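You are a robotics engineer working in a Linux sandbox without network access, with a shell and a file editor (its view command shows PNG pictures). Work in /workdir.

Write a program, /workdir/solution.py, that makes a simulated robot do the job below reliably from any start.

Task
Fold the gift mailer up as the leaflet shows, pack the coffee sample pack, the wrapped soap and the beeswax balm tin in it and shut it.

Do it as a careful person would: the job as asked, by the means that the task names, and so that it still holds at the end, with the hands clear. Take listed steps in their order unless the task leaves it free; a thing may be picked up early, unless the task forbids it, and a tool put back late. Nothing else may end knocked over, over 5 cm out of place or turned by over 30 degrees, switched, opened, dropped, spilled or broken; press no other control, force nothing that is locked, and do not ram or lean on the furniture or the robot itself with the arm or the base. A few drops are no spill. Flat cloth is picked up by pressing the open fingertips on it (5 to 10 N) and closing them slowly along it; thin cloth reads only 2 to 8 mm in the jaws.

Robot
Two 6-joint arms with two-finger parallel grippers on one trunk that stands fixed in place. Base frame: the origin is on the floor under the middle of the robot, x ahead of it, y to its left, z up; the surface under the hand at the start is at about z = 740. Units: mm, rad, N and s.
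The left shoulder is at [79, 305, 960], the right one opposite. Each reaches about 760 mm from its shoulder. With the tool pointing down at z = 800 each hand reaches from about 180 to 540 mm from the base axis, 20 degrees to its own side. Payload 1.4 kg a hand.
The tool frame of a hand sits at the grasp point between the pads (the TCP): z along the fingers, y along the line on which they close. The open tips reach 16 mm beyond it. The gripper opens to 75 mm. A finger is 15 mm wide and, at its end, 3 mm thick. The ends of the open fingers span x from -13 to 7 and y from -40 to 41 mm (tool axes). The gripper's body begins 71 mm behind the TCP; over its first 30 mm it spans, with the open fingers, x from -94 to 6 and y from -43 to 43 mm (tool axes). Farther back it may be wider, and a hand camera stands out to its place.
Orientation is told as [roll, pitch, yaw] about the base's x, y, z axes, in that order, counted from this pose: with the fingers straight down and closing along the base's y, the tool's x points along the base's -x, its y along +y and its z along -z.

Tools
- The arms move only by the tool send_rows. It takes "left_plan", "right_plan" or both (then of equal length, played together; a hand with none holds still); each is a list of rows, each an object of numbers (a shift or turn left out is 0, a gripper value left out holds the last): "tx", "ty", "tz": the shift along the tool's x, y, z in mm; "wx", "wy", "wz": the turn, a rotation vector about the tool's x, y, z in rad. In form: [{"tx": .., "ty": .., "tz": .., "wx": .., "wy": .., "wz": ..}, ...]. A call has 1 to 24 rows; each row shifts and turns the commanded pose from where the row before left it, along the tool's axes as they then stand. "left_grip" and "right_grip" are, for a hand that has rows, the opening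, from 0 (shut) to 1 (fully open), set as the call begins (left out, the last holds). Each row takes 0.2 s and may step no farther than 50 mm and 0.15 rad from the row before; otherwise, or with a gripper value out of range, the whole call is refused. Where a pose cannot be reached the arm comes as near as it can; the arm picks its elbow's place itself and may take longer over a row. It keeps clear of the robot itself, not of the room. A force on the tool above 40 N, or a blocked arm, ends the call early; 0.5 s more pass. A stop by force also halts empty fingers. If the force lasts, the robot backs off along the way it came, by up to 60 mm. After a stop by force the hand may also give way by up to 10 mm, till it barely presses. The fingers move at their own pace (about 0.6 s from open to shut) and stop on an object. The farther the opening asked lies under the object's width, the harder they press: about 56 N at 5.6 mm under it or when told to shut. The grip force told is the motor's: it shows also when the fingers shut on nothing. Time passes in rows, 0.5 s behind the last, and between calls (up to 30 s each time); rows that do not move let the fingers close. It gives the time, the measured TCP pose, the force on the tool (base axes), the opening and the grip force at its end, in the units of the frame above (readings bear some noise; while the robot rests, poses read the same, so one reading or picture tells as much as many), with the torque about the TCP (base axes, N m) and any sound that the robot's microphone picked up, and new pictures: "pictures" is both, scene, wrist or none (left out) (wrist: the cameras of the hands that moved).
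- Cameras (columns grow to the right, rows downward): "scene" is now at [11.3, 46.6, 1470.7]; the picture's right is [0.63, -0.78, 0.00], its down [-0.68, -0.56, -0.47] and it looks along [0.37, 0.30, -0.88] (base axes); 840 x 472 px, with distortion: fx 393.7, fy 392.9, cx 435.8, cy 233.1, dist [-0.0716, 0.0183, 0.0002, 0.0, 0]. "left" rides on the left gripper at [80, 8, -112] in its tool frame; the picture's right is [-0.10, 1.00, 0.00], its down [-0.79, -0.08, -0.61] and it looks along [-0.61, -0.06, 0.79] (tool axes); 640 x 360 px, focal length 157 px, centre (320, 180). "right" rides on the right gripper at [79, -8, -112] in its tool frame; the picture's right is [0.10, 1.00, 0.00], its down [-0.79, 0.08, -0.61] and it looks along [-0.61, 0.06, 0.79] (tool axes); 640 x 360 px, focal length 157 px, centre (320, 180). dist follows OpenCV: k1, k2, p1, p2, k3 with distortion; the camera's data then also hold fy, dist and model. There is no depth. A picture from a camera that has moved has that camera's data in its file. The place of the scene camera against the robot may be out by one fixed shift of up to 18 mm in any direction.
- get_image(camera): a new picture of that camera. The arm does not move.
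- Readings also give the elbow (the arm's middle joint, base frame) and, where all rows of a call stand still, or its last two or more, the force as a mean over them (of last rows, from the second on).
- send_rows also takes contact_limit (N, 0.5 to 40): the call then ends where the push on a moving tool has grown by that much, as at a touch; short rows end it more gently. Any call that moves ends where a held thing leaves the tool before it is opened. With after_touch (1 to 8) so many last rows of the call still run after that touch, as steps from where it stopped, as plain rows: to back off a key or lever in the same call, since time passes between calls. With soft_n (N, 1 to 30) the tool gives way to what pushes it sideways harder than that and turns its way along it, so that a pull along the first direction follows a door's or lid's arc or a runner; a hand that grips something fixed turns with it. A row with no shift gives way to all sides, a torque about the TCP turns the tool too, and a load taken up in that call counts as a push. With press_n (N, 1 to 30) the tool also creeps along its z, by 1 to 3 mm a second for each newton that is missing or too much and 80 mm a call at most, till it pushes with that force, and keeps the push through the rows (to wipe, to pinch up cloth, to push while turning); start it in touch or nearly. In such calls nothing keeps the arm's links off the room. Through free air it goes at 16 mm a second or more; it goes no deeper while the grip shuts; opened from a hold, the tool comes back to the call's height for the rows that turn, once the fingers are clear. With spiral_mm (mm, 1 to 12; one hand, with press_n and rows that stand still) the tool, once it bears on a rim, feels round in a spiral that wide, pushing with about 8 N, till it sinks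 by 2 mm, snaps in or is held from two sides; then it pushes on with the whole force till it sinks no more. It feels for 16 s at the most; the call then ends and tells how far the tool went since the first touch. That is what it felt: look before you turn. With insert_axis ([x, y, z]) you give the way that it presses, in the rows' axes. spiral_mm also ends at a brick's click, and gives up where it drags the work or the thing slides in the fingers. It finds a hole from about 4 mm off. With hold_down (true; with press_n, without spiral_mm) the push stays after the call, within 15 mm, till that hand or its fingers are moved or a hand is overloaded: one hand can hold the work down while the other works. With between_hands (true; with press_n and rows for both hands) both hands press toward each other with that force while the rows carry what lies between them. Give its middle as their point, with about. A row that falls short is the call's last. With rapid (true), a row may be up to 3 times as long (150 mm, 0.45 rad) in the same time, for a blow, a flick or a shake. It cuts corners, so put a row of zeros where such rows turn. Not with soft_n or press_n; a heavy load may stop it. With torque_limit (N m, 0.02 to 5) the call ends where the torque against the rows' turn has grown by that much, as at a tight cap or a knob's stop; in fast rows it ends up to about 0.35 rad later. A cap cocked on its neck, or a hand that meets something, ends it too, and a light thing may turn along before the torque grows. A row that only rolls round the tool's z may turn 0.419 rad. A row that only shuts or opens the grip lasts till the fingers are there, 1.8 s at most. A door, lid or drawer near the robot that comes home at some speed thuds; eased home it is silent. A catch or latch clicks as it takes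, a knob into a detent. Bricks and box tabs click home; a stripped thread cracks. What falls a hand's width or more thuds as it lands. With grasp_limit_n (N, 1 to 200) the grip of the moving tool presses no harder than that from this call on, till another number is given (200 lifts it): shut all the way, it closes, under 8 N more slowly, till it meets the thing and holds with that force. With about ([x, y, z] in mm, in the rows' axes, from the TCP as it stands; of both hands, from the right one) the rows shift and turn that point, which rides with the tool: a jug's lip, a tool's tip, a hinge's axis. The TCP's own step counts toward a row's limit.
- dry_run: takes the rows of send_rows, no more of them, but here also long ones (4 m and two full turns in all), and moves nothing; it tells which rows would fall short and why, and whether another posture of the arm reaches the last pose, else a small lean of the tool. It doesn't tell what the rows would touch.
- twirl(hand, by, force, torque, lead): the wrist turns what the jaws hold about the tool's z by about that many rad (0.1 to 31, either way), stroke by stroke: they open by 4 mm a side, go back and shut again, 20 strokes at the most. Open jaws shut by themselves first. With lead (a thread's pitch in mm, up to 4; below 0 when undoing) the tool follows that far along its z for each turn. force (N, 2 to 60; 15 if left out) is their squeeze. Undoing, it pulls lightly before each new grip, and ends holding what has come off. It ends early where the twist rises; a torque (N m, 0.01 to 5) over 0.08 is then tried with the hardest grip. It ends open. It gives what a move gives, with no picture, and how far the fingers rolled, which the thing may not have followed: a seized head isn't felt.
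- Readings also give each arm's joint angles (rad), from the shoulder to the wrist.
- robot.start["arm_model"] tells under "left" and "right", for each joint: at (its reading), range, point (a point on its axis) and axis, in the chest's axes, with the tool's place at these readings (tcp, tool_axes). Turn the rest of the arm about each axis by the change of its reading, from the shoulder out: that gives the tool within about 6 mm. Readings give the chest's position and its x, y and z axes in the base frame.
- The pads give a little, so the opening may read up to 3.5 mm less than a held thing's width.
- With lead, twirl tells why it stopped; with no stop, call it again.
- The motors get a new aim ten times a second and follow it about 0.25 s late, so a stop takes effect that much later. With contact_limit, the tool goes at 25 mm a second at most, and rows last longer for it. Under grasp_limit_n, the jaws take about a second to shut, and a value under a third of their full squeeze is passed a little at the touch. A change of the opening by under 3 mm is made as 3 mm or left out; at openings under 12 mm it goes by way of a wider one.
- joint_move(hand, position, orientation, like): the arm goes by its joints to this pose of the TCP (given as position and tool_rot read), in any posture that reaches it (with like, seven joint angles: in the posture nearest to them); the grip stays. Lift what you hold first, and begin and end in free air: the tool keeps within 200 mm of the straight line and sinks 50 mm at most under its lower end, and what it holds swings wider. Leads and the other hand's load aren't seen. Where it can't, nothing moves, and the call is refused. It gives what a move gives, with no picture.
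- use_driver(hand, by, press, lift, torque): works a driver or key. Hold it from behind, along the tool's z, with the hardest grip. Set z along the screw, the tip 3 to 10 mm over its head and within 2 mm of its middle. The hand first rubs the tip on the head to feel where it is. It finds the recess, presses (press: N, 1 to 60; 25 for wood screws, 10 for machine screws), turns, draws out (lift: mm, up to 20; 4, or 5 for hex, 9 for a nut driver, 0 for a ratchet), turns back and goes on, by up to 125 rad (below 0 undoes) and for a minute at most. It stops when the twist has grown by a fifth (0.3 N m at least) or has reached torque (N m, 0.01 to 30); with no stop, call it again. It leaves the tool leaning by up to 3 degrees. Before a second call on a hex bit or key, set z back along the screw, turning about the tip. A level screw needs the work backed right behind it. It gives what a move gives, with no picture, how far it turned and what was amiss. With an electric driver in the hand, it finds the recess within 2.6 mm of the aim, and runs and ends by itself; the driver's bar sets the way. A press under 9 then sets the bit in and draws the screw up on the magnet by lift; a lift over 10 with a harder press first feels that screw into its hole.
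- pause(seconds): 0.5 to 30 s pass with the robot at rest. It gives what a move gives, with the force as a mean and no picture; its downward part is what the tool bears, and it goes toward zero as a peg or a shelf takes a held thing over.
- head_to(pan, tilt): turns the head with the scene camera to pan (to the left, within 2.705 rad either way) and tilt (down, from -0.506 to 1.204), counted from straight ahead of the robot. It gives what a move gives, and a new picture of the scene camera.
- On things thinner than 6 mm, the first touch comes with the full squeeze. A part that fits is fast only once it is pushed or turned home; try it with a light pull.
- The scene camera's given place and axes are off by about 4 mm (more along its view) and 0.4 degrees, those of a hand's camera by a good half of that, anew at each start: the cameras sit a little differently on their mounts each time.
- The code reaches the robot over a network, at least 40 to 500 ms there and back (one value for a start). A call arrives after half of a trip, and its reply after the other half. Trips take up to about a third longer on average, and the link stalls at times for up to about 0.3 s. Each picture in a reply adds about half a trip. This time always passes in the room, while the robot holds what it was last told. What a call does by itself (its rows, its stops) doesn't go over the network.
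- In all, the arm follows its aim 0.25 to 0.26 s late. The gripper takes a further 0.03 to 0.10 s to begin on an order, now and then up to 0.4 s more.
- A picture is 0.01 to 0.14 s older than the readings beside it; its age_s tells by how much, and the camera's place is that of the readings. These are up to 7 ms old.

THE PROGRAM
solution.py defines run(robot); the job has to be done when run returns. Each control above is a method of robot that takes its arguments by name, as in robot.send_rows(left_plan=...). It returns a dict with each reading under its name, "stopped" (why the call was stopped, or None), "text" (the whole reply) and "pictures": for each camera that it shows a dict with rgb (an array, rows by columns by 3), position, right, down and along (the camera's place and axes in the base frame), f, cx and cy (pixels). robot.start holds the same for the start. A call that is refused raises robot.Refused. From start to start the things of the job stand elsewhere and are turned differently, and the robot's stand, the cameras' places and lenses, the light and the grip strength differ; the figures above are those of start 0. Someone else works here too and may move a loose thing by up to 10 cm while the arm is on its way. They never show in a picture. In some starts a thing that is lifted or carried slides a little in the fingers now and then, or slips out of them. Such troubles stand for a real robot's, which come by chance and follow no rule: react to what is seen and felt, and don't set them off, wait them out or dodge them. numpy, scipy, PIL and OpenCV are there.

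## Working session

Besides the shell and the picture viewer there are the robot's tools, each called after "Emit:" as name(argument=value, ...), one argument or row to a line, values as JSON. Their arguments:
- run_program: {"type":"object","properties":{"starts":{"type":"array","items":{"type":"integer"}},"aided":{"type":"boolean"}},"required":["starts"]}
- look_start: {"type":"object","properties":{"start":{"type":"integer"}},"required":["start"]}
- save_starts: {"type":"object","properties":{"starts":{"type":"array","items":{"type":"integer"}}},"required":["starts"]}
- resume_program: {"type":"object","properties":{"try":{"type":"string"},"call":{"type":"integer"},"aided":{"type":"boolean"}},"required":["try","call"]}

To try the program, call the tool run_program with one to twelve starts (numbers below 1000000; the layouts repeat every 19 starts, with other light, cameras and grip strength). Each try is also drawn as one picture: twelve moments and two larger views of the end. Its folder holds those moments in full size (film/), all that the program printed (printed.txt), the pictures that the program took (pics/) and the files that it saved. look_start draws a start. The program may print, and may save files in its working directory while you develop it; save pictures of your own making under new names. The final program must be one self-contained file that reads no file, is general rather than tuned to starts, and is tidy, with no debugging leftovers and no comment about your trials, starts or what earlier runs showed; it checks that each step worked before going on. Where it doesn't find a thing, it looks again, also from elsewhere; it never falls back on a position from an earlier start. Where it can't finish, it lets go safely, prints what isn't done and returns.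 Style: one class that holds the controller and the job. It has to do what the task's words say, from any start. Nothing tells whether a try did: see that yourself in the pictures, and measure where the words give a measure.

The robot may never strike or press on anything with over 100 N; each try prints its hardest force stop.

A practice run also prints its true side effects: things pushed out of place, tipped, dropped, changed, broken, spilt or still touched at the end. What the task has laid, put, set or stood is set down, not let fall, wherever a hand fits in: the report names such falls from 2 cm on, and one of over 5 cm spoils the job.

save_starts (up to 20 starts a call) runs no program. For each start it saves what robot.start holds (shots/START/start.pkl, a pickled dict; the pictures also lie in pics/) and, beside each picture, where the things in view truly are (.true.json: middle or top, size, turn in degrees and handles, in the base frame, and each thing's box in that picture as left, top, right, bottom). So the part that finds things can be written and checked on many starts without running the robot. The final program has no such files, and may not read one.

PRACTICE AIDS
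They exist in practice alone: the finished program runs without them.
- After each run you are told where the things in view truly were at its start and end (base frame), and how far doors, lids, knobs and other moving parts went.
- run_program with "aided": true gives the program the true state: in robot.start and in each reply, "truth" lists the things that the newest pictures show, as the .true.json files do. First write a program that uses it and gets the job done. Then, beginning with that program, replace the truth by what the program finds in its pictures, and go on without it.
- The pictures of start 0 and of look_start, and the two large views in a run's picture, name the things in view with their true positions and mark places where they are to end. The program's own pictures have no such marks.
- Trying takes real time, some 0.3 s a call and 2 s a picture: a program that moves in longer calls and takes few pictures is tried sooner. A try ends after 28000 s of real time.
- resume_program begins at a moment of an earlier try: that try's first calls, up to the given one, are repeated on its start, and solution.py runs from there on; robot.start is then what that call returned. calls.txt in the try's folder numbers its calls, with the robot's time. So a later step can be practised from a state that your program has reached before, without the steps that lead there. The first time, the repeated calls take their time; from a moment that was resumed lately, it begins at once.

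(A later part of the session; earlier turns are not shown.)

```bash
cd /workdir && cat src/y_job.py src/z_run.py src/i_shut.py
```

```text
    # ---- The job

    def get_ready(self):
        """Finds the blank, the goods and what is in the way, from another angle if need be."""
        self.park(PARKED)
        start = self.state.copy(), self.covariance.copy()
        for pan in PANS:
            self.turn_head(pan)
            shot = self.shoot('scene')
            self.state, self.covariance = start[0].copy(), start[1].copy()
            self.expect('box', (380, 180, 0), 1)
            if self.search_mailer(shot, np.arange(-180, 180, 4), 300) > .7:
                self.balance(shot)
                if self.find_goods(shot):
                    row = np.array([level(place) for place, _ in self.goods.values()])
                    first, last = row[list(np.unravel_index(np.abs(row - row[:, None]).argmax(), (3, 3)))]
                    self.board = (first + last) / 2, (last - first) / abs(last - first)
                    return self.map_table(shot)
        raise Setback('the mailer and the goods are not all to be seen')

    def withdraw(self):
        """Puts back what the hands have picked up, lets go of whatever else they touch and takes them up and away."""
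        for hand in HANDS:
            way_back = self.taken.pop(hand, None)
            with contextlib.suppress(*self.troubles):
                self.play({hand: [self.joints(hand)]}, step=15)
                if way_back and self.reading[hand + '_opening'] > 25:
                    self.move(hand, (vec(*self.tip(hand)[:2], 90), self.tool(hand)), step=15)
                    self.play({hand: way_back}, step=15)
            tip, tool = self.tip(hand), self.tool(hand)
            out = tip - 70 * tool[:, 2] + 10 * UP
            with contextlib.suppress(*self.troubles):
                if self.reading[hand + '_opening'] > 1:         # the lightest pinch would lift the mailer
                    self.release(hand, 16)
                for point in (out, vec(*out[:2], max(out[2], 190))) * bool(tip[2] < 220):
                    self.move(hand, (point, tool), step=25)

    def attempt(self, what, action, *values):
        try:
            action(*values)
        except self.troubles as setback:
            print(f'Could not {what} this time: {setback}.')
            self.withdraw()

    def steps(self):
        """The steps in their order: what each is called, whether it is done, its stage, what does it, and the
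        creases that it changes."""
        def step(what, done, stage, action, *values, creases=()):
            return what, done, stage, functools.partial(action, *values), creases

        walls = ['front wall', 'back wall']
        raised = min(self[wall] for wall in walls) > 68 or self['right front ear'] > 30
        yield step('make room', self.roomy, None, self.make_room)
        for name in self.goods:
            near = self['front wall'] > 11 or self.in_reach(name, 'right', 9) or not self.in_reach(name, 'left', -15)
            yield step(f'bring the {name} within reach', near, 'walls', self.fetch, name)
        yield step('prise up the front wall', self['front wall'] > 11, 'walls', self.prise, 'front wall', -30,
                   creases=['front wall'])
        yield step('prise up the tuck flap', self['tuck flap'] > 13 or self['back wall'] > 20, 'walls', self.prise,
                   'tuck flap', -20, creases=['tuck flap'])
        yield step('raise the walls', raised, 'walls', self.raise_walls, creases=walls + ['lid'])
        for side, name in (1, 'right'), (-1, 'left'):
            ears = [f'{name} front ear', f'{name} back ear']
            done = min(self[ear] for ear in ears) > SET or self[f'{name} outer wall'] > 30
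            yield step(f'fold in the {name} ears', done, 'sides', self.fold_ears, side, creases=ears)
        for side, name in (-1, 'left'), (1, 'right'):
            yield step(f'roll the {name} side wall', name in self.locked, 'sides', self.roll_side, side,
                       creases=[f'{name} {crease}' for crease in LOCKED])
        for name in GOODS:
            yield step(f'pack the {name}', name in self.packed, 'packing', self.pack, name)
        lowered = self['lid'] > 62
        creased = lowered or self['tuck flap'] > 60
        yield step('fold in the right wing', creased or self['right lid wing'] > 80, 'packing', self.fold_wing, 1,
                   creases=['right lid wing'])
        yield step('crease the tuck flap', creased or self['left lid wing'] > 40, 'packing', self.crease_tuck,
                   creases=['tuck flap'])
        yield step('fold in the left wing', lowered or self['left lid wing'] > 80, 'packing', self.fold_wing, -1,
                   creases=['left lid wing'])
        yield step('shut the lid', self.home and self['lid'] > 84, 'packing', self.shut, creases=['lid', 'tuck flap'])
        yield step('put the board back', abs(self.displaced) < 20, None, self.put_board_back)

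    def advance(self):
        """Works at the first step that is not done, and looks at what came of it. Tells whether there was one."""
        what, _, stage, action, creases = next((step for step in self.steps() if not step[1]), [None] * 5)
        if what:
            self.tries[what] += 1
            if self.tries[what] > 6:
                raise Setback(f'six tries to {what} have failed')
            if stage:
                self.bring(stage)
            self.attempt(what, action)
            self.survey(creases)
        return bool(what)

    def work(self):
        try:
            self.get_ready()
            while self.advance():
                pass
        except self.troubles as setback:
            print(f'Giving up: {setback}.')
            self.withdraw()
            print('Not done:', ', '.join(what for what, done, *_ in self.steps() if not done) + '.')
        else:
            print('The mailer is folded, packed and shut.')


def run(robot):
    MailerJob(robot).work()

    # ---- Shutting

    def on_lid(self, panel, x, y, gap, lid, tuck=0.):
        return self.on_panel(panel, x, y, gap, {'back wall': 90, 'lid': lid, 'tuck flap': tuck})

    def astride(self, lid, tuck, tilt, opening, push=0., press=0., slack=0., up=0., x=0.):
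        """The open fingers over the corner of lid and tuck flap: one pushes on the flap, one presses on the lid."""
        corner, into_lid = self.on_lid('lid', x, 196.8 + CARD / 2, 0, lid)
        into_flap = turned(X, tuck) @ into_lid
        radius = (opening - slack) * cos(lid - tilt) / sin(max(tuck, 90))
        return (corner + radius * np.cross(into_flap, X) + turned(X, tilt) @ vec(0, opening / 2, 2 + up),
                turned(X, tilt) @ attitude(0, 42), push * into_flap + press * into_lid)

    def take_tuck(self):
        """Pinches the creased tuck flap with the right hand and presses the mailer down by it."""
        def way(lid, back=0.):
            tuck = self['tuck flap']
            tool = turned(X, lid + tuck) @ attitude(0, 48)
            return self.on_lid('tuck flap', 40, 196.8 + 24, -CARD / 2, lid, tuck)[0] - back * tool[:, 2], tool

        self.move('right', way(0, 100), grip=50, grasp_limit_n=200)
        self.look('right')
        self.steer('right', *way(self['lid'] + self['back wall'] - 90), step=20)
        self.grip('right', 0)
        self.wait(.5)
        if not 1 < self.reading['right_opening'] < 6:
            raise Setback('the tuck flap is not in the fingers')
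        holder = *way(0), -4.5 * UP
        self.steer('right', *holder, step=8, within=3)
        self.expect('back wall', 89, 3)
        self.expect('lid', 1, 3)
        return holder

    def fold_wing(self, side):
        """Sweeps a wing of the lid in, far enough for it to spring back to square."""
        hand, other = hands(side)

        def way(angle, gap=4., push=None, back=0.):
            along, across = vec(side * cos(angle), -sin(angle), 0), vec(side * sin(angle), cos(angle), 0)
            tool = (turned(UP, -side * np.clip(angle - 110, 0, 40) / 2)
                    @ attitude(90 - 90 * side, side * (60 + .3 * np.clip(angle - 100, 0, 40))))
            return (vec(side * 77.5, 48, 98) + 31 * along + gap * across - back * tool[:, 2], tool,
                    -(1.5 + angle / 90 if push is None else push) * across)

        holder = self.take_lid(side) if side > 0 else self.take_tuck()
        start = max(self[f'{hand} lid wing'] - 10, 0)
        self.move(hand, way(start, 20, 0, 80), grip=0)
        self.look(hand, shift=4)
        self.move(hand, way(start, 20, 0), step=30)
        self.steer(hand, *way(start, 14, 0))
        self.expect(f'{hand} lid wing', 88, 10)
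        self.follow(hand, way, [(start,), (156,)], holder)
        self.wait(4)
        self.move(hand, way(125, 4, 1.5), way(100, 4, .3), way(85, 8, 0), way(85, 20, 0), step=15)
        self.move(other, holder)
        self.move(hand, way(85, 20, 0, 70), step=30)
        if side > 0:
            self.drop_lid(side)
        else:
            self.move(other, holder[:2])
            self.grip(other, 40)
            self.move(other, (holder[0] - 90 * holder[1][:, 2], holder[1]))

    def crease_tuck(self):
        """Bends the tuck flap over, so that later it yields before the lid does."""
        def way(tuck, up=0., push=None):
            push = min(tuck / 10 - 1, 2.9 + tuck / 45) if push is None else push
            return self.astride(2, tuck, 4, 36, push, 0, np.interp(tuck, (95, 105), (5, 2)), up, 25)

        holder = self.take_lid(1)
        start = max(self['tuck flap'] - 5, 20)
        point, tool, _ = way(start)
        self.move('right', (point + (90, 16, 9), tool), grip=36)
        self.look('right', shift=4)
        self.move('right', (point + (0, 16, 4), tool), step=25)
        self.steer('right', point + (0, 10, 4), tool)
        self.expect('tuck flap', 72, 10)
        self.follow('right', way, [(start,), (121,)], holder, boost=4)
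        self.wait(3)
        self.move('right', way(95, 0, 2.5), way(70, 0, .3), way(58, 8, 0), step=15)
        self.move('left', holder)
        point, tool, _ = way(58, 14)
        self.move('right', (point, tool), (point + (90, 0, 20), tool), step=30)
        self.drop_lid(1)

    def shut(self):
        """Swings the lid down and presses it home, more than once if a wing has caught on one of the goods."""
        def way(lid, tilt, press, gap=3.):
            point, into_lid = self.on_lid('lid', 0, 101.9 + 70, gap, lid)
            return point, turned(X, tilt) @ attitude(0, 42), press * into_lid

        spot, grasp, _ = holder = vec(-85, -5, 56), facing(-1, 30, 22), vec(2, 0, -14)
        self.move('left', (spot + (-50, -30, 120), grasp), (spot + (-10, -10, 50), grasp), grip=0, step=30)
        self.look('left')
        self.steer('left', spot + 8 * UP, grasp, step=25)
        self.move('left', (spot, grasp, -3 * UP), holder, step=8)
        if self['lid'] < 62:
            self.swing_lid(holder)
            self.move('right', way(68, 30, 2.5), way(69, 15, 3), pad=-15.5, step=8)
        else:
            self.move('right', way(self['lid'], 10, 0, 110), way(self['lid'], 10, 0, 20), pad=-15.5, grip=31, step=30)
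        for _ in range(3):
            if self.follow('right', way, [(69, 15, 3), (78, 0, 5), (90, -8, 7)], holder, .5, -15.5, 6):
                break
            self.move('right', way(75, 5, 0, 12), pad=-15.5, step=12)
        self.move('right', way(91, -8, 12), pad=-15.5, step=8)
        # The left finger stands right beside the lid and could drag it up, so it leaves while the lid is still held down.
        self.move('left', (spot, grasp), (spot + (-8, 0, 20), grasp), (spot + (-50, -30, 120), grasp), step=15)
        self.move('right', way(91, -8, 12), pad=-15.5, step=8)
        self.wait(6)
        angle = 90 - max(self.tip('right', -15.5)[2] - 60, 0)       # the lid's top lies some 55 mm high when it is home
        self.move('right', way(90, -8, 0), way(90, -8, 0, 35), pad=-15.5, step=15)
        self.expect('lid', angle, 3)
        self.expect('tuck flap', 178 - angle, 5)
        self.home = angle > 88 and self.gap_shade() < .7
        self.move('right', (vec(60, -20, 165), attitude(0, 42)), step=25)

    def gap_shade(self):
        """Looks across the lid's front corner, where a black gap opens unless the lid is down. Tells how much darker
        than the lid the darkest spot there is."""
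        self.move('right', (vec(35, -65, 100), attitude(0, 42)), step=20)
        self.wait(2)
        camera = self.corrected(self.look('right')[0])
        corner = self.to_world([[(x, y, 54) for x in range(58, 74, 2) for y in range(-42, 20, 2)]])
        brightness = np.sort(sampled(camera['tones'], project(camera, corner)[0])[0, :, 0])
        return brightness[-40] - brightness[3]

    def swing_lid(self, holder):
        """Keeps the tuck flap bent under while it swings the lid down, till the flap is behind the front wall."""
        def bent(lid, tuck, tilt, flap_moment, lid_moment):
            radius = 31 * cos(lid - tilt) / sin(tuck)
            lever = 95 - 31 * sin(lid - tilt) + radius * cos(tuck)
            push = flap_moment / radius
            return self.astride(lid, tuck, tilt, 31, push, max(lid_moment - push * (radius + 95 * cos(tuck)), 0) / lever)

        def over(tuck, push=0., up=0.):
            return self.astride(lid, tuck, 4 + lid / 2.2, 40, push, slack=8, up=up)

        lid = max(self['lid'] + self['back wall'] - 90, 0)
        point, tool, _ = over(self['tuck flap'], up=12)
        self.move('right', (point + (60, 0, 50), tool), grip=40)
        self.look('right', shift=3)
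        start = self['tuck flap'] - 6
        self.steer('right', *over(self['tuck flap'], up=12))
        if not self.follow('right', over, [(start, 0), (max(start + 8, 80), 1), (max(start + 12, 95), 2.8), (111, 4.3)],
                           holder, .5):
            raise Setback('the tuck flap does not bend under')
        self.grip('right', 31)
        knots = np.array([(1, 112, 4, 150, 20), (15, 112, 8, 150, 60), (45, 112, 25, 150, 110), (67, 110, 40, 145, 145)])
        self.expect('lid', 45, 20)
        if not self.follow('right', bent, knots[np.searchsorted(knots[1:, 0], lid):], holder, .5):
            raise Setback('the lid does not swing down')
```

Emit:
run_program(
  starts=[209,210,211,212,213,214,215,218,220,227],
  aided=false,
)

```text
start 209: the program ran to its end; ended at 1240 s after 810 calls; force stops 0; side effects: none; picture: runs/120_start209/film.png
truly, at the start (base frame, mm): gift mailer middle [357.0, 313.0, 741.0], turned 51.0 degrees; coffee sample pack middle [448.0, -82.0, 756.0], turned -168.0 degrees; gift mailer inside top [354.0, 316.0, 743.0], turned 51.0 degrees; wrapped soap middle [430.0, 3.0, 756.0], turned -168.0 degrees; beeswax balm tin middle [414.0, 74.0, 756.0], turned -168.0 degrees; gift mailer back wall middle [299.0, 361.0, 741.0], turned to -0.0 degrees (shut 90.0, open 0.0); gift mailer right back ear middle [367.0, 442.0, 741.0], turned to 0.0 degrees (shut 90.0, open 0.0); gift mailer right outer wall middle [430.0, 402.0, 741.0], turned to -0.0 degrees (shut 90.0, open 0.0); gift mailer right lid wing middle [302.0, 482.0, 741.0], turned to 0.0 degrees (shut 90.0, open 0.0); gift mailer lid middle [242.0, 408.0, 741.0], turned to -0.0 degrees (shut 90.0, open 0.0); gift mailer right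 wall top middle [449.0, 425.0, 741.0], turned to -0.0 degrees (shut 90.0, open 0.0); gift mailer right inner wall middle [468.0, 448.0, 741.0], turned to 0.0 degrees (shut 90.0, open 0.0); gift mailer front wall middle [415.0, 265.0, 741.0], turned to 0.0 degrees (shut 90.0, open 0.0); gift mailer right front ear middle [482.0, 348.0, 741.0], turned to -0.0 degrees (shut 90.0, open 0.0); gift mailer left back ear middle [233.0, 278.0, 741.0], turned to 0.0 degrees (shut 90.0, open 0.0); gift mailer tuck flap middle [188.0, 453.0, 741.0], turned to -0.0 degrees (shut 90.0, open 0.0)
truly, at the end (base frame, mm): gift mailer left wall top middle [389.0, 318.0, 795.0], turned to 81.4 degrees (shut 90.0, open 0.0); gift mailer left outer wall middle [389.0, 321.0, 768.0], turned to 89.5 degrees (shut 90.0, open 0.0); gift mailer left inner wall middle [389.0, 314.0, 770.0], turned to 97.8 degrees (shut 90.0, open 0.0); goods board middle [429.0, -7.0, 744.0], turned -169.0 degrees; gift mailer lid middle [394.0, 233.0, 792.0], turned to 91.3 degrees (shut 90.0, open 0.0); gift mailer right wall top middle [399.0, 148.0, 795.0], turned to 83.4 degrees (shut 90.0, open 0.0); gift mailer front wall middle [345.0, 230.0, 768.0], turned to 89.3 degrees (shut 90.0, open 0.0); gift mailer right outer wall middle [399.0, 144.0, 768.0], turned to 89.5 degrees (shut 90.0, open 0.0); gift mailer back wall middle [442.0, 236.0, 768.0], turned to 91.2 degrees (shut 90.0, open 0.0); gift mailer right inner wall middle [399.0, 152.0, 770.0], turned to 95.8 degrees (shut 90.0, open 0.0); gift mailer right lid wing middle [399.0, 156.0, 773.0], turned to 89.2 degrees (shut 90.0, open 0.0); yellow t-shirt middle [537.0, -285.0, 773.0], its own corners (two of the hem, then the upper outer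 ends) [[540.0, -351.0, 741.0], [542.0, -295.0, 741.0], [635.0, -257.0, 741.0], [459.0, -343.0, 746.0]], the middle of its top edge [543.0, -203.0, 742.0], 20% lying open; checked napkin middle [527.0, 771.0, 765.0], its own corners [[496.0, 774.0, 741.0], [556.0, 698.0, 745.0], [602.0, 774.0, 779.0], [438.0, 803.0, 742.0]], 20% lying open; mailer leaflet middle [707.0, 165.0, 873.0], turned -82.0 degrees
truly, parts that move: gift mailer back wall turns from 90 (shut) to 0 (open) degrees: -0 at the start, -0 to 137.6 on the way, 91.2 at the end; gift mailer right back ear turns from 90 (shut) to 0 (open) degrees: 0 at the start, -4.3 to 140 on the way, 89.4 at the end; gift mailer right outer wall turns from 90 (shut) to 0 (open) degrees: -0 at the start, -0 to 90.5 on the way, 89.5 at the end; gift mailer right lid wing turns from 90 (shut) to 0 (open) degrees: 0 at the start, -1.1 to 158.9 on the way, 89.2 at the end; gift mailer lid turns from 90 (shut) to 0 (open) degrees: -0 at the start, -3.7 to 91.5 on the way, 91.3 at the end; gift mailer right wall top turns from 90 (shut) to 0 (open) degrees: -0 at the start, -0 to 98.4 on the way, 83.4 at the end; gift mailer right inner wall turns from 90 (shut) to 0 (open) degrees: 0 at the start, 0 to 109.1 on the way, 95.8 at the end; gift mailer front wall turns from 90 (shut) to 0 (open) degrees: 0 at the start, 0 to 143.9 on the way, 89.3 at the end
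The mailer is folded, packed and shut.

start 210: the program ran to its end; ended at 1132 s after 670 calls; force stops 0; side effects: none; picture: runs/120_start210/film.png
truly, at the start (base frame, mm): gift mailer middle [327.0, 201.0, 741.0], turned -146.0 degrees; coffee sample pack middle [460.0, -103.0, 756.0], turned -82.0 degrees; gift mailer inside top [329.0, 197.0, 743.0], turned -146.0 degrees; wrapped soap middle [374.0, -114.0, 756.0], turned -82.0 degrees; beeswax balm tin middle [302.0, -124.0, 756.0], turned -82.0 degrees; gift mailer back wall middle [369.0, 138.0, 741.0], turned to -0.0 degrees (shut 90.0, open 0.0); gift mailer right outer wall middle [231.0, 137.0, 741.0], turned to -0.0 degrees (shut 90.0, open 0.0); gift mailer right back ear middle [280.0, 80.0, 741.0], turned to 0.0 degrees (shut 90.0, open 0.0); gift mailer right wall top middle [206.0, 120.0, 741.0], turned to -0.0 degrees (shut 90.0, open 0.0); gift mailer front wall middle [285.0, 263.0, 741.0], turned to 0.0 degrees (shut 90.0, open 0.0); gift mailer right front ear middle [198.0, 204.0, 741.0], turned to -0.0 degrees (shut 90.0, open 0.0); gift mailer right inner wall middle [182.0, 104.0, 741.0], turned to 0.0 degrees (shut 90.0, open 0.0); gift mailer right lid wing middle [330.0, 23.0, 741.0], turned to 0.0 degrees (shut 90.0, open 0.0); gift mailer lid middle [410.0, 76.0, 741.0], turned to -0.0 degrees (shut 90.0, open 0.0); gift mailer left back ear middle [456.0, 198.0, 741.0], turned to 0.0 degrees (shut 90.0, open 0.0); gift mailer left outer wall middle [423.0, 264.0, 741.0], turned to -0.0 degrees (shut 90.0, open 0.0)
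truly, at the end (base frame, mm): gift mailer right wall top middle [416.0, 4.0, 795.0], turned to 81.4 degrees (shut 90.0, open 0.0); gift mailer right lid wing middle [416.0, 12.0, 773.0], turned to 88.8 degrees (shut 90.0, open 0.0); gift mailer right outer wall middle [416.0, 1.0, 768.0], turned to 89.5 degrees (shut 90.0, open 0.0); gift mailer right inner wall middle [416.0, 8.0, 770.0], turned to 97.7 degrees (shut 90.0, open 0.0); goods board middle [386.0, -113.0, 744.0], turned -82.0 degrees; gift mailer lid middle [410.0, 89.0, 792.0], turned to 91.5 degrees (shut 90.0, open 0.0); gift mailer front wall middle [360.0, 85.0, 768.0], turned to 89.2 degrees (shut 90.0, open 0.0); gift mailer left wall top middle [403.0, 174.0, 795.0], turned to 83.6 degrees (shut 90.0, open 0.0); gift mailer left inner wall middle [403.0, 170.0, 770.0], turned to 95.6 degrees (shut 90.0, open 0.0); gift mailer left outer wall middle [403.0, 178.0, 768.0], turned to 89.5 degrees (shut 90.0, open 0.0); yellow t-shirt middle [537.0, -335.0, 773.0], its own corners (two of the hem, then the upper outer ends) [[540.0, -401.0, 741.0], [542.0, -345.0, 741.0], [635.0, -307.0, 741.0], [459.0, -393.0, 746.0]], the middle of its top edge [543.0, -253.0, 742.0], 20% lying open; checked napkin middle [527.0, 721.0, 765.0], its own corners [[496.0, 724.0, 741.0], [556.0, 648.0, 745.0], [602.0, 724.0, 779.0], [438.0, 753.0, 742.0]], 20% lying open; mailer leaflet middle [725.0, 254.0, 873.0], turned -72.0 degrees
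truly, parts that move: gift mailer back wall turns from 90 (shut) to 0 (open) degrees: -0 at the start, -0 to 137.1 on the way, 91.3 at the end; gift mailer right outer wall turns from 90 (shut) to 0 (open) degrees: -0 at the start, -0.1 to 90.5 on the way, 89.5 at the end; gift mailer right back ear turns from 90 (shut) to 0 (open) degrees: 0 at the start, -3.6 to 145.2 on the way, 89.4 at the end; gift mailer right wall top turns from 90 (shut) to 0 (open) degrees: -0 at the start, -0.1 to 99.3 on the way, 81.4 at the end; gift mailer front wall turns from 90 (shut) to 0 (open) degrees: 0 at the start, 0 to 142.9 on the way, 89.2 at the end; gift mailer right front ear turns from 90 (shut) to 0 (open) degrees: -0 at the start, -13.6 to 148.1 on the way, 89.4 at the end; gift mailer right inner wall turns from 90 (shut) to 0 (open) degrees: 0 at the start, 0 to 109.5 on the way, 97.7 at the end; gift mailer right lid wing turns from 90 (shut) to 0 (open) degrees: 0 at the start, -1.4 to 151.8 on the way, 88.8 at the end
The mailer is folded, packed and shut.

start 211: the program ran to its end; ended at 1083 s after 674 calls; force stops 0; side effects: none; picture: runs/120_start211/film.png
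truly, at the start (base frame, mm): gift mailer middle [369.0, 198.0, 741.0], turned -104.0 degrees; coffee sample pack middle [403.0, -112.0, 756.0], turned -2.0 degrees; gift mailer inside top [373.0, 197.0, 743.0], turned -104.0 degrees; wrapped soap middle [400.0, -199.0, 756.0], turned -2.0 degrees; beeswax balm tin middle [398.0, -272.0, 756.0], turned -2.0 degrees; gift mailer right front ear middle [272.0, 113.0, 741.0], turned to -0.0 degrees (shut 90.0, open 0.0); gift mailer right outer wall middle [342.0, 86.0, 741.0], turned to -0.0 degrees (shut 90.0, open 0.0); gift mailer right wall top middle [335.0, 58.0, 741.0], turned to -0.0 degrees (shut 90.0, open 0.0); gift mailer front wall middle [296.0, 216.0, 741.0], turned to 0.0 degrees (shut 90.0, open 0.0); gift mailer right inner wall middle [328.0, 29.0, 741.0], turned to 0.0 degrees (shut 90.0, open 0.0); gift mailer right back ear middle [416.0, 77.0, 741.0], turned to 0.0 degrees (shut 90.0, open 0.0); gift mailer back wall middle [443.0, 180.0, 741.0], turned to -0.0 degrees (shut 90.0, open 0.0); goods board middle [400.0, -187.0, 744.0], turned -2.0 degrees; gift mailer left front ear middle [323.0, 319.0, 741.0], turned to -0.0 degrees (shut 90.0, open 0.0); gift mailer right lid wing middle [492.0, 69.0, 741.0], turned to 0.0 degrees (shut 90.0, open 0.0); gift mailer left outer wall middle [397.0, 310.0, 741.0], turned to -0.0 degrees (shut 90.0, open 0.0)
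truly, at the end (base frame, mm): gift mailer right wall top middle [427.0, 11.0, 795.0], turned to 83.3 degrees (shut 90.0, open 0.0); gift mailer right outer wall middle [428.0, 8.0, 768.0], turned to 89.5 degrees (shut 90.0, open 0.0); gift mailer right lid wing middle [427.0, 21.0, 773.0], turned to 94.6 degrees (shut 90.0, open 0.0); gift mailer right inner wall middle [427.0, 15.0, 770.0], turned to 95.9 degrees (shut 90.0, open 0.0); goods board middle [400.0, -187.0, 744.0], turned -2.0 degrees; gift mailer lid middle [420.0, 96.0, 792.0], turned to 91.5 degrees (shut 90.0, open 0.0); gift mailer front wall middle [370.0, 91.0, 768.0], turned to 89.2 degrees (shut 90.0, open 0.0); gift mailer back wall middle [468.0, 100.0, 768.0], turned to 91.3 degrees (shut 90.0, open 0.0); gift mailer left wall top middle [412.0, 181.0, 794.0], turned to 94.3 degrees (shut 90.0, open 0.0); gift mailer left outer wall middle [411.0, 184.0, 768.0], turned to 89.5 degrees (shut 90.0, open 0.0); gift mailer left inner wall middle [412.0, 177.0, 768.0], turned to 84.9 degrees (shut 90.0, open 0.0); checked napkin middle [577.0, 671.0, 765.0], its own corners [[546.0, 674.0, 741.0], [606.0, 598.0, 745.0], [652.0, 674.0, 779.0], [488.0, 703.0, 742.0]], 20% lying open; yellow t-shirt middle [587.0, -385.0, 773.0], its own corners (two of the hem, then the upper outer ends) [[590.0, -451.0, 741.0], [592.0, -395.0, 741.0], [685.0, -357.0, 741.0], [509.0, -443.0, 746.0]], the middle of its top edge [593.0, -303.0, 742.0], 20% lying open
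truly, parts that move: gift mailer right front ear turns from 90 (shut) to 0 (open) degrees: -0 at the start, -11.5 to 150 on the way, 89.4 at the end; gift mailer right outer wall turns from 90 (shut) to 0 (open) degrees: -0 at the start, -0 to 90.5 on the way, 89.5 at the end; gift mailer right wall top turns from 90 (shut) to 0 (open) degrees: -0 at the start, -0.1 to 99 on the way, 83.3 at the end; gift mailer front wall turns from 90 (shut) to 0 (open) degrees: 0 at the start, 0 to 141.9 on the way, 89.2 at the end; gift mailer right inner wall turns from 90 (shut) to 0 (open) degrees: 0 at the start, 0 to 107.9 on the way, 95.9 at the end; gift mailer right back ear turns from 90 (shut) to 0 (open) degrees: 0 at the start, -3.2 to 136.8 on the way, 89.4 at the end; gift mailer back wall turns from 90 (shut) to 0 (open) degrees: -0 at the start, -0.1 to 136.8 on the way, 91.3 at the end; gift mailer left front ear turns from 90 (shut) to 0 (open) degrees: -0 at the start, -11.5 to 152.2 on the way, 89.4 at the end
Could not prise up the front wall this time: the edge of the front wall is not in the fingers.
The mailer is folded, packed and shut.

start 212: the program ran to its end; ended at 996 s after 671 calls; force stops 0; side effects: none; picture: runs/120_start212/film.png
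truly, at the start (base frame, mm): gift mailer middle [430.0, 204.0, 741.0], turned 165.0 degrees; coffee sample pack middle [562.0, -87.0, 756.0], turned -76.0 degrees; gift mailer inside top [429.0, 200.0, 743.0], turned 165.0 degrees; wrapped soap middle [477.0, -108.0, 756.0], turned -76.0 degrees; beeswax balm tin middle [407.0, -126.0, 756.0], turned -76.0 degrees; gift mailer right outer wall middle [319.0, 233.0, 741.0], turned to -0.0 degrees (shut 90.0, open 0.0); gift mailer right back ear middle [309.0, 159.0, 741.0], turned to 0.0 degrees (shut 90.0, open 0.0); gift mailer right wall top middle [290.0, 241.0, 741.0], turned to -0.0 degrees (shut 90.0, open 0.0); gift mailer back wall middle [411.0, 131.0, 741.0], turned to -0.0 degrees (shut 90.0, open 0.0); gift mailer right inner wall middle [262.0, 248.0, 741.0], turned to -0.0 degrees (shut 90.0, open 0.0); gift mailer right front ear middle [346.0, 303.0, 741.0], turned to -0.0 degrees (shut 90.0, open 0.0); gift mailer right lid wing middle [300.0, 83.0, 741.0], turned to 0.0 degrees (shut 90.0, open 0.0); gift mailer front wall middle [449.0, 277.0, 741.0], turned to 0.0 degrees (shut 90.0, open 0.0); gift mailer lid middle [393.0, 60.0, 741.0], turned to -0.0 degrees (shut 90.0, open 0.0); gift mailer left back ear middle [514.0, 106.0, 741.0], turned to 0.0 degrees (shut 90.0, open 0.0); gift mailer left outer wall middle [541.0, 175.0, 741.0], turned to -0.0 degrees (shut 90.0, open 0.0)
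truly, at the end (base frame, mm): gift mailer inside top [405.0, 88.0, 743.0], turned -86.0 degrees; gift mailer right wall top middle [407.0, 3.0, 795.0], turned to 83.5 degrees (shut 90.0, open 0.0); gift mailer right lid wing middle [407.0, 13.0, 773.0], turned to 96.2 degrees (shut 90.0, open 0.0); gift mailer right outer wall middle [408.0, 0.0, 768.0], turned to 89.5 degrees (shut 90.0, open 0.0); gift mailer right inner wall middle [407.0, 7.0, 770.0], turned to 95.7 degrees (shut 90.0, open 0.0); gift mailer lid middle [401.0, 88.0, 792.0], turned to 91.5 degrees (shut 90.0, open 0.0); gift mailer front wall middle [352.0, 84.0, 768.0], turned to 89.2 degrees (shut 90.0, open 0.0); gift mailer tuck flap middle [355.0, 84.0, 767.0], turned to 88.0 degrees (shut 90.0, open 0.0); goods board middle [489.0, -105.0, 744.0], turned -76.0 degrees; gift mailer left wall top middle [394.0, 173.0, 795.0], turned to 90.2 degrees (shut 90.0, open 0.0); gift mailer left inner wall middle [395.0, 169.0, 769.0], turned to 89.0 degrees (shut 90.0, open 0.0); gift mailer left outer wall middle [394.0, 176.0, 768.0], turned to 89.5 degrees (shut 90.0, open 0.0); yellow t-shirt middle [637.0, -335.0, 773.0], its own corners (two of the hem, then the upper outer ends) [[640.0, -401.0, 741.0], [642.0, -345.0, 741.0], [735.0, -307.0, 741.0], [559.0, -393.0, 746.0]], the middle of its top edge [643.0, -253.0, 742.0], 20% lying open; checked napkin middle [627.0, 721.0, 765.0], its own corners [[596.0, 724.0, 741.0], [656.0, 648.0, 745.0], [702.0, 724.0, 779.0], [538.0, 753.0, 742.0]], 20% lying open
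truly, parts that move: gift mailer right outer wall turns from 90 (shut) to 0 (open) degrees: -0 at the start, -0 to 90.5 on the way, 89.5 at the end; gift mailer right back ear turns from 90 (shut) to 0 (open) degrees: 0 at the start, -2.2 to 139.4 on the way, 89.4 at the end; gift mailer right wall top turns from 90 (shut) to 0 (open) degrees: -0 at the start, -0.1 to 98.9 on the way, 83.5 at the end; gift mailer back wall turns from 90 (shut) to 0 (open) degrees: -0 at the start, -0.1 to 136.1 on the way, 91.3 at the end; gift mailer right inner wall turns from 90 (shut) to 0 (open) degrees: -0 at the start, -0 to 110.3 on the way, 95.7 at the end; gift mailer right front ear turns from 90 (shut) to 0 (open) degrees: -0 at the start, -14.9 to 148.4 on the way, 89.4 at the end; gift mailer right lid wing turns from 90 (shut) to 0 (open) degrees: 0 at the start, -1.2 to 166 on the way, 96.2 at the end; gift mailer front wall turns from 90 (shut) to 0 (open) degrees: 0 at the start, 0 to 143.5 on the way, 89.2 at the end
The mailer is folded, packed and shut.

start 213: the program ran to its end; ended at 984 s after 646 calls; force stops 0; side effects: none; picture: runs/120_start213/film.png
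truly, at the start (base frame, mm): gift mailer middle [348.0, 231.0, 741.0], turned -36.0 degrees; coffee sample pack middle [321.0, -233.0, 756.0], turned -178.0 degrees; gift mailer inside top [351.0, 234.0, 743.0], turned -36.0 degrees; wrapped soap middle [318.0, -146.0, 756.0], turned -178.0 degrees; beeswax balm tin middle [316.0, -73.0, 756.0], turned -178.0 degrees; gift mailer front wall middle [304.0, 170.0, 741.0], turned to 0.0 degrees (shut 90.0, open 0.0); gift mailer right front ear middle [390.0, 108.0, 741.0], turned to -0.0 degrees (shut 90.0, open 0.0); gift mailer right outer wall middle [441.0, 163.0, 741.0], turned to -0.0 degrees (shut 90.0, open 0.0); gift mailer back wall middle [393.0, 292.0, 741.0], turned to -0.0 degrees (shut 90.0, open 0.0); gift mailer left front ear middle [219.0, 234.0, 741.0], turned to -0.0 degrees (shut 90.0, open 0.0); goods board middle [319.0, -158.0, 744.0], turned -178.0 degrees; gift mailer left outer wall middle [256.0, 299.0, 741.0], turned to -0.0 degrees (shut 90.0, open 0.0); gift mailer right wall top middle [465.0, 145.0, 741.0], turned to -0.0 degrees (shut 90.0, open 0.0); gift mailer right back ear middle [478.0, 228.0, 741.0], turned to 0.0 degrees (shut 90.0, open 0.0); gift mailer left back ear middle [307.0, 353.0, 741.0], turned to 0.0 degrees (shut 90.0, open 0.0); gift mailer left wall top middle [232.0, 316.0, 741.0], turned to -0.0 degrees (shut 90.0, open 0.0)
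truly, at the end (base frame, mm): gift mailer inside top [390.0, 93.0, 743.0], turned -86.0 degrees; gift mailer right wall top middle [393.0, 8.0, 795.0], turned to 83.9 degrees (shut 90.0, open 0.0); gift mailer right lid wing middle [393.0, 18.0, 773.0], turned to 97.4 degrees (shut 90.0, open 0.0); gift mailer right outer wall middle [393.0, 4.0, 768.0], turned to 89.5 degrees (shut 90.0, open 0.0); gift mailer right inner wall middle [392.0, 12.0, 770.0], turned to 95.3 degrees (shut 90.0, open 0.0); gift mailer lid middle [386.0, 93.0, 792.0], turned to 91.5 degrees (shut 90.0, open 0.0); gift mailer front wall middle [337.0, 89.0, 768.0], turned to 89.2 degrees (shut 90.0, open 0.0); gift mailer tuck flap middle [340.0, 89.0, 767.0], turned to 88.0 degrees (shut 90.0, open 0.0); goods board middle [319.0, -158.0, 744.0], turned -178.0 degrees; gift mailer back wall middle [434.0, 96.0, 768.0], turned to 91.3 degrees (shut 90.0, open 0.0); gift mailer left wall top middle [379.0, 178.0, 795.0], turned to 81.1 degrees (shut 90.0, open 0.0); gift mailer left inner wall middle [380.0, 174.0, 770.0], turned to 98.0 degrees (shut 90.0, open 0.0); gift mailer left outer wall middle [379.0, 181.0, 768.0], turned to 89.5 degrees (shut 90.0, open 0.0); yellow t-shirt middle [487.0, -335.0, 773.0], its own corners (two of the hem, then the upper outer ends) [[490.0, -401.0, 741.0], [492.0, -345.0, 741.0], [585.0, -307.0, 741.0], [409.0, -393.0, 746.0]], the middle of its top edge [493.0, -253.0, 742.0], 20% lying open; checked napkin middle [477.0, 721.0, 765.0], its own corners [[446.0, 724.0, 741.0], [506.0, 648.0, 745.0], [552.0, 724.0, 779.0], [388.0, 753.0, 742.0]], 20% lying open; mailer leaflet middle [664.0, 254.0, 873.0], turned -106.0 degrees
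truly, parts that move: gift mailer front wall turns from 90 (shut) to 0 (open) degrees: 0 at the start, 0 to 145.4 on the way, 89.2 at the end; gift mailer right front ear turns from 90 (shut) to 0 (open) degrees: -0 at the start, -20.5 to 155.8 on the way, 89.4 at the end; gift mailer right outer wall turns from 90 (shut) to 0 (open) degrees: -0 at the start, -0 to 90.5 on the way, 89.5 at the end; gift mailer back wall turns from 90 (shut) to 0 (open) degrees: -0 at the start, -0.1 to 137.9 on the way, 91.3 at the end; gift mailer left front ear turns from 90 (shut) to 0 (open) degrees: -0 at the start, -20.5 to 155.9 on the way, 89.4 at the end; gift mailer left outer wall turns from 90 (shut) to 0 (open) degrees: -0 at the start, -0 to 90.5 on the way, 89.5 at the end; gift mailer right wall top turns from 90 (shut) to 0 (open) degrees: -0 at the start, -0 to 99.4 on the way, 83.9 at the end; gift mailer right back ear turns from 90 (shut) to 0 (open) degrees: 0 at the start, -4.7 to 142.6 on the way, 89.4 at the end
The mailer is folded, packed and shut.

start 214: the program ran to its end; ended at 944 s after 639 calls; force stops 0; side effects: none; picture: runs/120_start214/film.png
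truly, at the start (base frame, mm): gift mailer middle [506.0, 123.0, 741.0], turned -73.0 degrees; coffee sample pack middle [518.0, -233.0, 756.0], turned -87.0 degrees; gift mailer inside top [509.0, 124.0, 743.0], turned -73.0 degrees; wrapped soap middle [431.0, -237.0, 756.0], turned -87.0 degrees; beeswax balm tin middle [358.0, -241.0, 756.0], turned -87.0 degrees; goods board middle [443.0, -237.0, 744.0], turned -87.0 degrees; gift mailer front wall middle [433.0, 101.0, 741.0], turned to 0.0 degrees (shut 90.0, open 0.0); gift mailer left front ear middle [404.0, 203.0, 741.0], turned to -0.0 degrees (shut 90.0, open 0.0); gift mailer right front ear middle [465.0, 0.0, 741.0], turned to -0.0 degrees (shut 90.0, open 0.0); gift mailer left outer wall middle [473.0, 233.0, 741.0], turned to -0.0 degrees (shut 90.0, open 0.0); gift mailer right outer wall middle [538.0, 13.0, 741.0], turned to -0.0 degrees (shut 90.0, open 0.0); gift mailer left wall top middle [464.0, 262.0, 741.0], turned to -0.0 degrees (shut 90.0, open 0.0); gift mailer right wall top middle [547.0, -16.0, 741.0], turned to -0.0 degrees (shut 90.0, open 0.0); gift mailer left inner wall middle [456.0, 289.0, 741.0], turned to -0.0 degrees (shut 90.0, open 0.0); gift mailer back wall middle [578.0, 145.0, 741.0], turned to -0.0 degrees (shut 90.0, open 0.0); gift mailer right inner wall middle [555.0, -44.0, 741.0], turned to 0.0 degrees (shut 90.0, open 0.0)
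truly, at the end (base frame, mm): gift mailer inside top [401.0, 97.0, 743.0], turned -81.0 degrees; gift mailer right wall top middle [411.0, 12.0, 795.0], turned to 82.3 degrees (shut 90.0, open 0.0); gift mailer right lid wing middle [410.0, 20.0, 773.0], turned to 88.8 degrees (shut 90.0, open 0.0); gift mailer right outer wall middle [411.0, 9.0, 768.0], turned to 89.5 degrees (shut 90.0, open 0.0); gift mailer right inner wall middle [410.0, 16.0, 770.0], turned to 96.8 degrees (shut 90.0, open 0.0); gift mailer lid middle [397.0, 96.0, 792.0], turned to 91.5 degrees (shut 90.0, open 0.0); gift mailer front wall middle [348.0, 88.0, 768.0], turned to 89.2 degrees (shut 90.0, open 0.0); gift mailer tuck flap middle [351.0, 89.0, 767.0], turned to 88.0 degrees (shut 90.0, open 0.0); gift mailer back wall middle [445.0, 104.0, 768.0], turned to 91.3 degrees (shut 90.0, open 0.0); goods board middle [443.0, -237.0, 744.0], turned -87.0 degrees; gift mailer left wall top middle [383.0, 180.0, 794.0], turned to 94.8 degrees (shut 90.0, open 0.0); gift mailer left lid wing middle [385.0, 172.0, 773.0], turned to 90.6 degrees (shut 90.0, open 0.0); gift mailer left inner wall middle [384.0, 177.0, 768.0], turned to 84.4 degrees (shut 90.0, open 0.0); gift mailer left outer wall middle [383.0, 184.0, 768.0], turned to 89.5 degrees (shut 90.0, open 0.0); checked napkin middle [627.0, 621.0, 765.0], its own corners [[596.0, 624.0, 741.0], [656.0, 548.0, 745.0], [702.0, 624.0, 779.0], [538.0, 653.0, 742.0]], 20% lying open
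truly, parts that move: gift mailer front wall turns from 90 (shut) to 0 (open) degrees: 0 at the start, 0 to 143.4 on the way, 89.2 at the end; gift mailer left front ear turns from 90 (shut) to 0 (open) degrees: -0 at the start, -14.6 to 154.9 on the way, 89.4 at the end; gift mailer right front ear turns from 90 (shut) to 0 (open) degrees: -0 at the start, -14.6 to 155.6 on the way, 89.4 at the end; gift mailer left outer wall turns from 90 (shut) to 0 (open) degrees: -0 at the start, -0 to 90.5 on the way, 89.5 at the end; gift mailer right outer wall turns from 90 (shut) to 0 (open) degrees: -0 at the start, -0 to 90.5 on the way, 89.5 at the end; gift mailer left wall top turns from 90 (shut) to 0 (open) degrees: -0 at the start, -0 to 98.6 on the way, 94.8 at the end; gift mailer right wall top turns from 90 (shut) to 0 (open) degrees: -0 at the start, -0 to 99.5 on the way, 82.3 at the end; gift mailer left inner wall turns from 90 (shut) to 0 (open) degrees: -0 at the start, -0 to 99.7 on the way, 84.4 at the end
The mailer is folded, packed and shut.

start 215: the program ran to its end; ended at 1037 s after 660 calls; force stops 0; side effects: none; picture: runs/120_start215/film.png
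truly, at the start (base frame, mm): gift mailer middle [431.0, 188.0, 741.0], turned -157.0 degrees; coffee sample pack middle [625.0, -140.0, 756.0], turned -88.0 degrees; gift mailer inside top [433.0, 184.0, 743.0], turned -157.0 degrees; wrapped soap middle [539.0, -143.0, 756.0], turned -88.0 degrees; beeswax balm tin middle [466.0, -146.0, 756.0], turned -88.0 degrees; gift mailer right outer wall middle [326.0, 142.0, 741.0], turned to -0.0 degrees (shut 90.0, open 0.0); gift mailer right front ear middle [305.0, 214.0, 741.0], turned to -0.0 degrees (shut 90.0, open 0.0); gift mailer right wall top middle [298.0, 130.0, 741.0], turned to -0.0 degrees (shut 90.0, open 0.0); gift mailer front wall middle [401.0, 257.0, 741.0], turned to 0.0 degrees (shut 90.0, open 0.0); gift mailer right inner wall middle [272.0, 119.0, 741.0], turned to -0.0 degrees (shut 90.0, open 0.0); gift mailer right back ear middle [363.0, 78.0, 741.0], turned to 0.0 degrees (shut 90.0, open 0.0); gift mailer back wall middle [461.0, 118.0, 741.0], turned to -0.0 degrees (shut 90.0, open 0.0); gift mailer right lid wing middle [403.0, 12.0, 741.0], turned to 0.0 degrees (shut 90.0, open 0.0); gift mailer left front ear middle [499.0, 298.0, 741.0], turned to -0.0 degrees (shut 90.0, open 0.0); gift mailer left outer wall middle [537.0, 234.0, 741.0], turned to -0.0 degrees (shut 90.0, open 0.0); gift mailer lid middle [491.0, 51.0, 741.0], turned to -0.0 degrees (shut 90.0, open 0.0)
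truly, at the end (base frame, mm): gift mailer inside top [405.0, 92.0, 743.0], turned -85.0 degrees; gift mailer right wall top middle [408.0, 7.0, 795.0], turned to 82.9 degrees (shut 90.0, open 0.0); gift mailer right lid wing middle [409.0, 16.0, 773.0], turned to 93.1 degrees (shut 90.0, open 0.0); gift mailer right outer wall middle [409.0, 3.0, 768.0], turned to 89.5 degrees (shut 90.0, open 0.0); gift mailer right inner wall middle [408.0, 11.0, 770.0], turned to 96.3 degrees (shut 90.0, open 0.0); gift mailer lid middle [401.0, 92.0, 792.0], turned to 91.5 degrees (shut 90.0, open 0.0); gift mailer front wall middle [352.0, 87.0, 768.0], turned to 89.2 degrees (shut 90.0, open 0.0); gift mailer back wall middle [449.0, 96.0, 768.0], turned to 91.3 degrees (shut 90.0, open 0.0); gift mailer left wall top middle [394.0, 177.0, 795.0], turned to 81.3 degrees (shut 90.0, open 0.0); goods board middle [551.0, -143.0, 744.0], turned -88.0 degrees; gift mailer left inner wall middle [394.0, 173.0, 770.0], turned to 97.8 degrees (shut 90.0, open 0.0); gift mailer left outer wall middle [393.0, 180.0, 768.0], turned to 89.5 degrees (shut 90.0, open 0.0); checked napkin middle [627.0, 671.0, 765.0], its own corners [[596.0, 674.0, 741.0], [656.0, 598.0, 745.0], [702.0, 674.0, 779.0], [538.0, 703.0, 742.0]], 20% lying open
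truly, parts that move: gift mailer right outer wall turns from 90 (shut) to 0 (open) degrees: -0 at the start, -0 to 90.5 on the way, 89.5 at the end; gift mailer right front ear turns from 90 (shut) to 0 (open) degrees: -0 at the start, -13.9 to 152.3 on the way, 89.4 at the end; gift mailer right wall top turns from 90 (shut) to 0 (open) degrees: -0 at the start, -0.1 to 98.8 on the way, 82.9 at the end; gift mailer front wall turns from 90 (shut) to 0 (open) degrees: 0 at the start, 0 to 143.1 on the way, 89.2 at the end; gift mailer right inner wall turns from 90 (shut) to 0 (open) degrees: -0 at the start, -0 to 106.8 on the way, 96.3 at the end; gift mailer right back ear turns from 90 (shut) to 0 (open) degrees: 0 at the start, -3.8 to 144.5 on the way, 89.4 at the end; gift mailer back wall turns from 90 (shut) to 0 (open) degrees: -0 at the start, -0 to 137.3 on the way, 91.3 at the end; gift mailer right lid wing turns from 90 (shut) to 0 (open) degrees: 0 at the start, -1.4 to 160.9 on the way, 93.1 at the end
The mailer is folded, packed and shut.

start 218: the program ran to its end; ended at 1047 s after 663 calls; force stops 0; side effects: none; picture: runs/120_start218/film.png
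truly, at the start (base frame, mm): gift mailer middle [406.0, 116.0, 741.0], turned -103.0 degrees; coffee sample pack middle [467.0, -207.0, 756.0], turned -117.0 degrees; gift mailer inside top [410.0, 115.0, 743.0], turned -103.0 degrees; wrapped soap middle [390.0, -167.0, 756.0], turned -117.0 degrees; beeswax balm tin middle [325.0, -134.0, 756.0], turned -117.0 degrees; gift mailer front wall middle [332.0, 132.0, 741.0], turned to 0.0 degrees (shut 90.0, open 0.0); gift mailer right front ear middle [310.0, 29.0, 741.0], turned to -0.0 degrees (shut 90.0, open 0.0); gift mailer right inner wall middle [368.0, -54.0, 741.0], turned to 0.0 degrees (shut 90.0, open 0.0); goods board middle [400.0, -173.0, 744.0], turned -117.0 degrees; gift mailer right outer wall middle [381.0, 4.0, 741.0], turned to -0.0 degrees (shut 90.0, open 0.0); gift mailer right wall top middle [374.0, -26.0, 741.0], turned to -0.0 degrees (shut 90.0, open 0.0); gift mailer left front ear middle [357.0, 235.0, 741.0], turned to -0.0 degrees (shut 90.0, open 0.0); gift mailer back wall middle [480.0, 99.0, 741.0], turned to -0.0 degrees (shut 90.0, open 0.0); gift mailer right back ear middle [455.0, -4.0, 741.0], turned to 0.0 degrees (shut 90.0, open 0.0); gift mailer left outer wall middle [431.0, 228.0, 741.0], turned to -0.0 degrees (shut 90.0, open 0.0); gift mailer left wall top middle [437.0, 257.0, 741.0], turned to -0.0 degrees (shut 90.0, open 0.0)
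truly, at the end (base frame, mm): gift mailer inside top [409.0, 96.0, 743.0], turned -82.0 degrees; gift mailer right wall top middle [416.0, 11.0, 795.0], turned to 84.0 degrees (shut 90.0, open 0.0); gift mailer right lid wing middle [416.0, 19.0, 773.0], turned to 88.8 degrees (shut 90.0, open 0.0); gift mailer right outer wall middle [416.0, 8.0, 768.0], turned to 89.5 degrees (shut 90.0, open 0.0); gift mailer right inner wall middle [416.0, 15.0, 770.0], turned to 95.1 degrees (shut 90.0, open 0.0); gift mailer lid middle [405.0, 96.0, 792.0], turned to 91.5 degrees (shut 90.0, open 0.0); goods board middle [400.0, -173.0, 744.0], turned -117.0 degrees; gift mailer front wall middle [356.0, 89.0, 768.0], turned to 89.2 degrees (shut 90.0, open 0.0); gift mailer tuck flap middle [359.0, 89.0, 767.0], turned to 88.0 degrees (shut 90.0, open 0.0); gift mailer back wall middle [453.0, 102.0, 768.0], turned to 91.3 degrees (shut 90.0, open 0.0); gift mailer left wall top middle [394.0, 180.0, 794.0], turned to 94.9 degrees (shut 90.0, open 0.0); gift mailer left lid wing middle [396.0, 170.0, 773.0], turned to 94.9 degrees (shut 90.0, open 0.0); gift mailer left inner wall middle [394.0, 176.0, 768.0], turned to 84.3 degrees (shut 90.0, open 0.0); gift mailer left outer wall middle [393.0, 183.0, 768.0], turned to 89.5 degrees (shut 90.0, open 0.0); checked napkin middle [527.0, 671.0, 765.0], its own corners [[496.0, 674.0, 741.0], [556.0, 598.0, 745.0], [602.0, 674.0, 779.0], [438.0, 703.0, 742.0]], 20% lying open; yellow t-shirt middle [537.0, -385.0, 773.0], its own corners (two of the hem, then the upper outer ends) [[540.0, -451.0, 741.0], [542.0, -395.0, 741.0], [635.0, -357.0, 741.0], [459.0, -443.0, 746.0]], the middle of its top edge [543.0, -303.0, 742.0],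 20% lying open
truly, parts that move: gift mailer front wall turns from 90 (shut) to 0 (open) degrees: 0 at the start, 0 to 144.5 on the way, 89.2 at the end; gift mailer right front ear turns from 90 (shut) to 0 (open) degrees: -0 at the start, -18.2 to 149.4 on the way, 89.4 at the end; gift mailer right inner wall turns from 90 (shut) to 0 (open) degrees: 0 at the start, 0 to 107.4 on the way, 95.1 at the end; gift mailer right outer wall turns from 90 (shut) to 0 (open) degrees: -0 at the start, -0 to 90.5 on the way, 89.5 at the end; gift mailer right wall top turns from 90 (shut) to 0 (open) degrees: -0 at the start, -0.1 to 98.7 on the way, 84 at the end; gift mailer left front ear turns from 90 (shut) to 0 (open) degrees: -0 at the start, -18.2 to 152.5 on the way, 89.4 at the end; gift mailer back wall turns from 90 (shut) to 0 (open) degrees: -0 at the start, -0 to 138.5 on the way, 91.3 at the end; gift mailer right back ear turns from 90 (shut) to 0 (open) degrees: 0 at the start, -5.7 to 139.9 on the way, 89.4 at the end
The mailer is folded, packed and shut.

start 220: the program ran to its end; ended at 1124 s after 736 calls; force stops 2, the hardest at 40 N; side effects: none; picture: runs/120_start220/film.png
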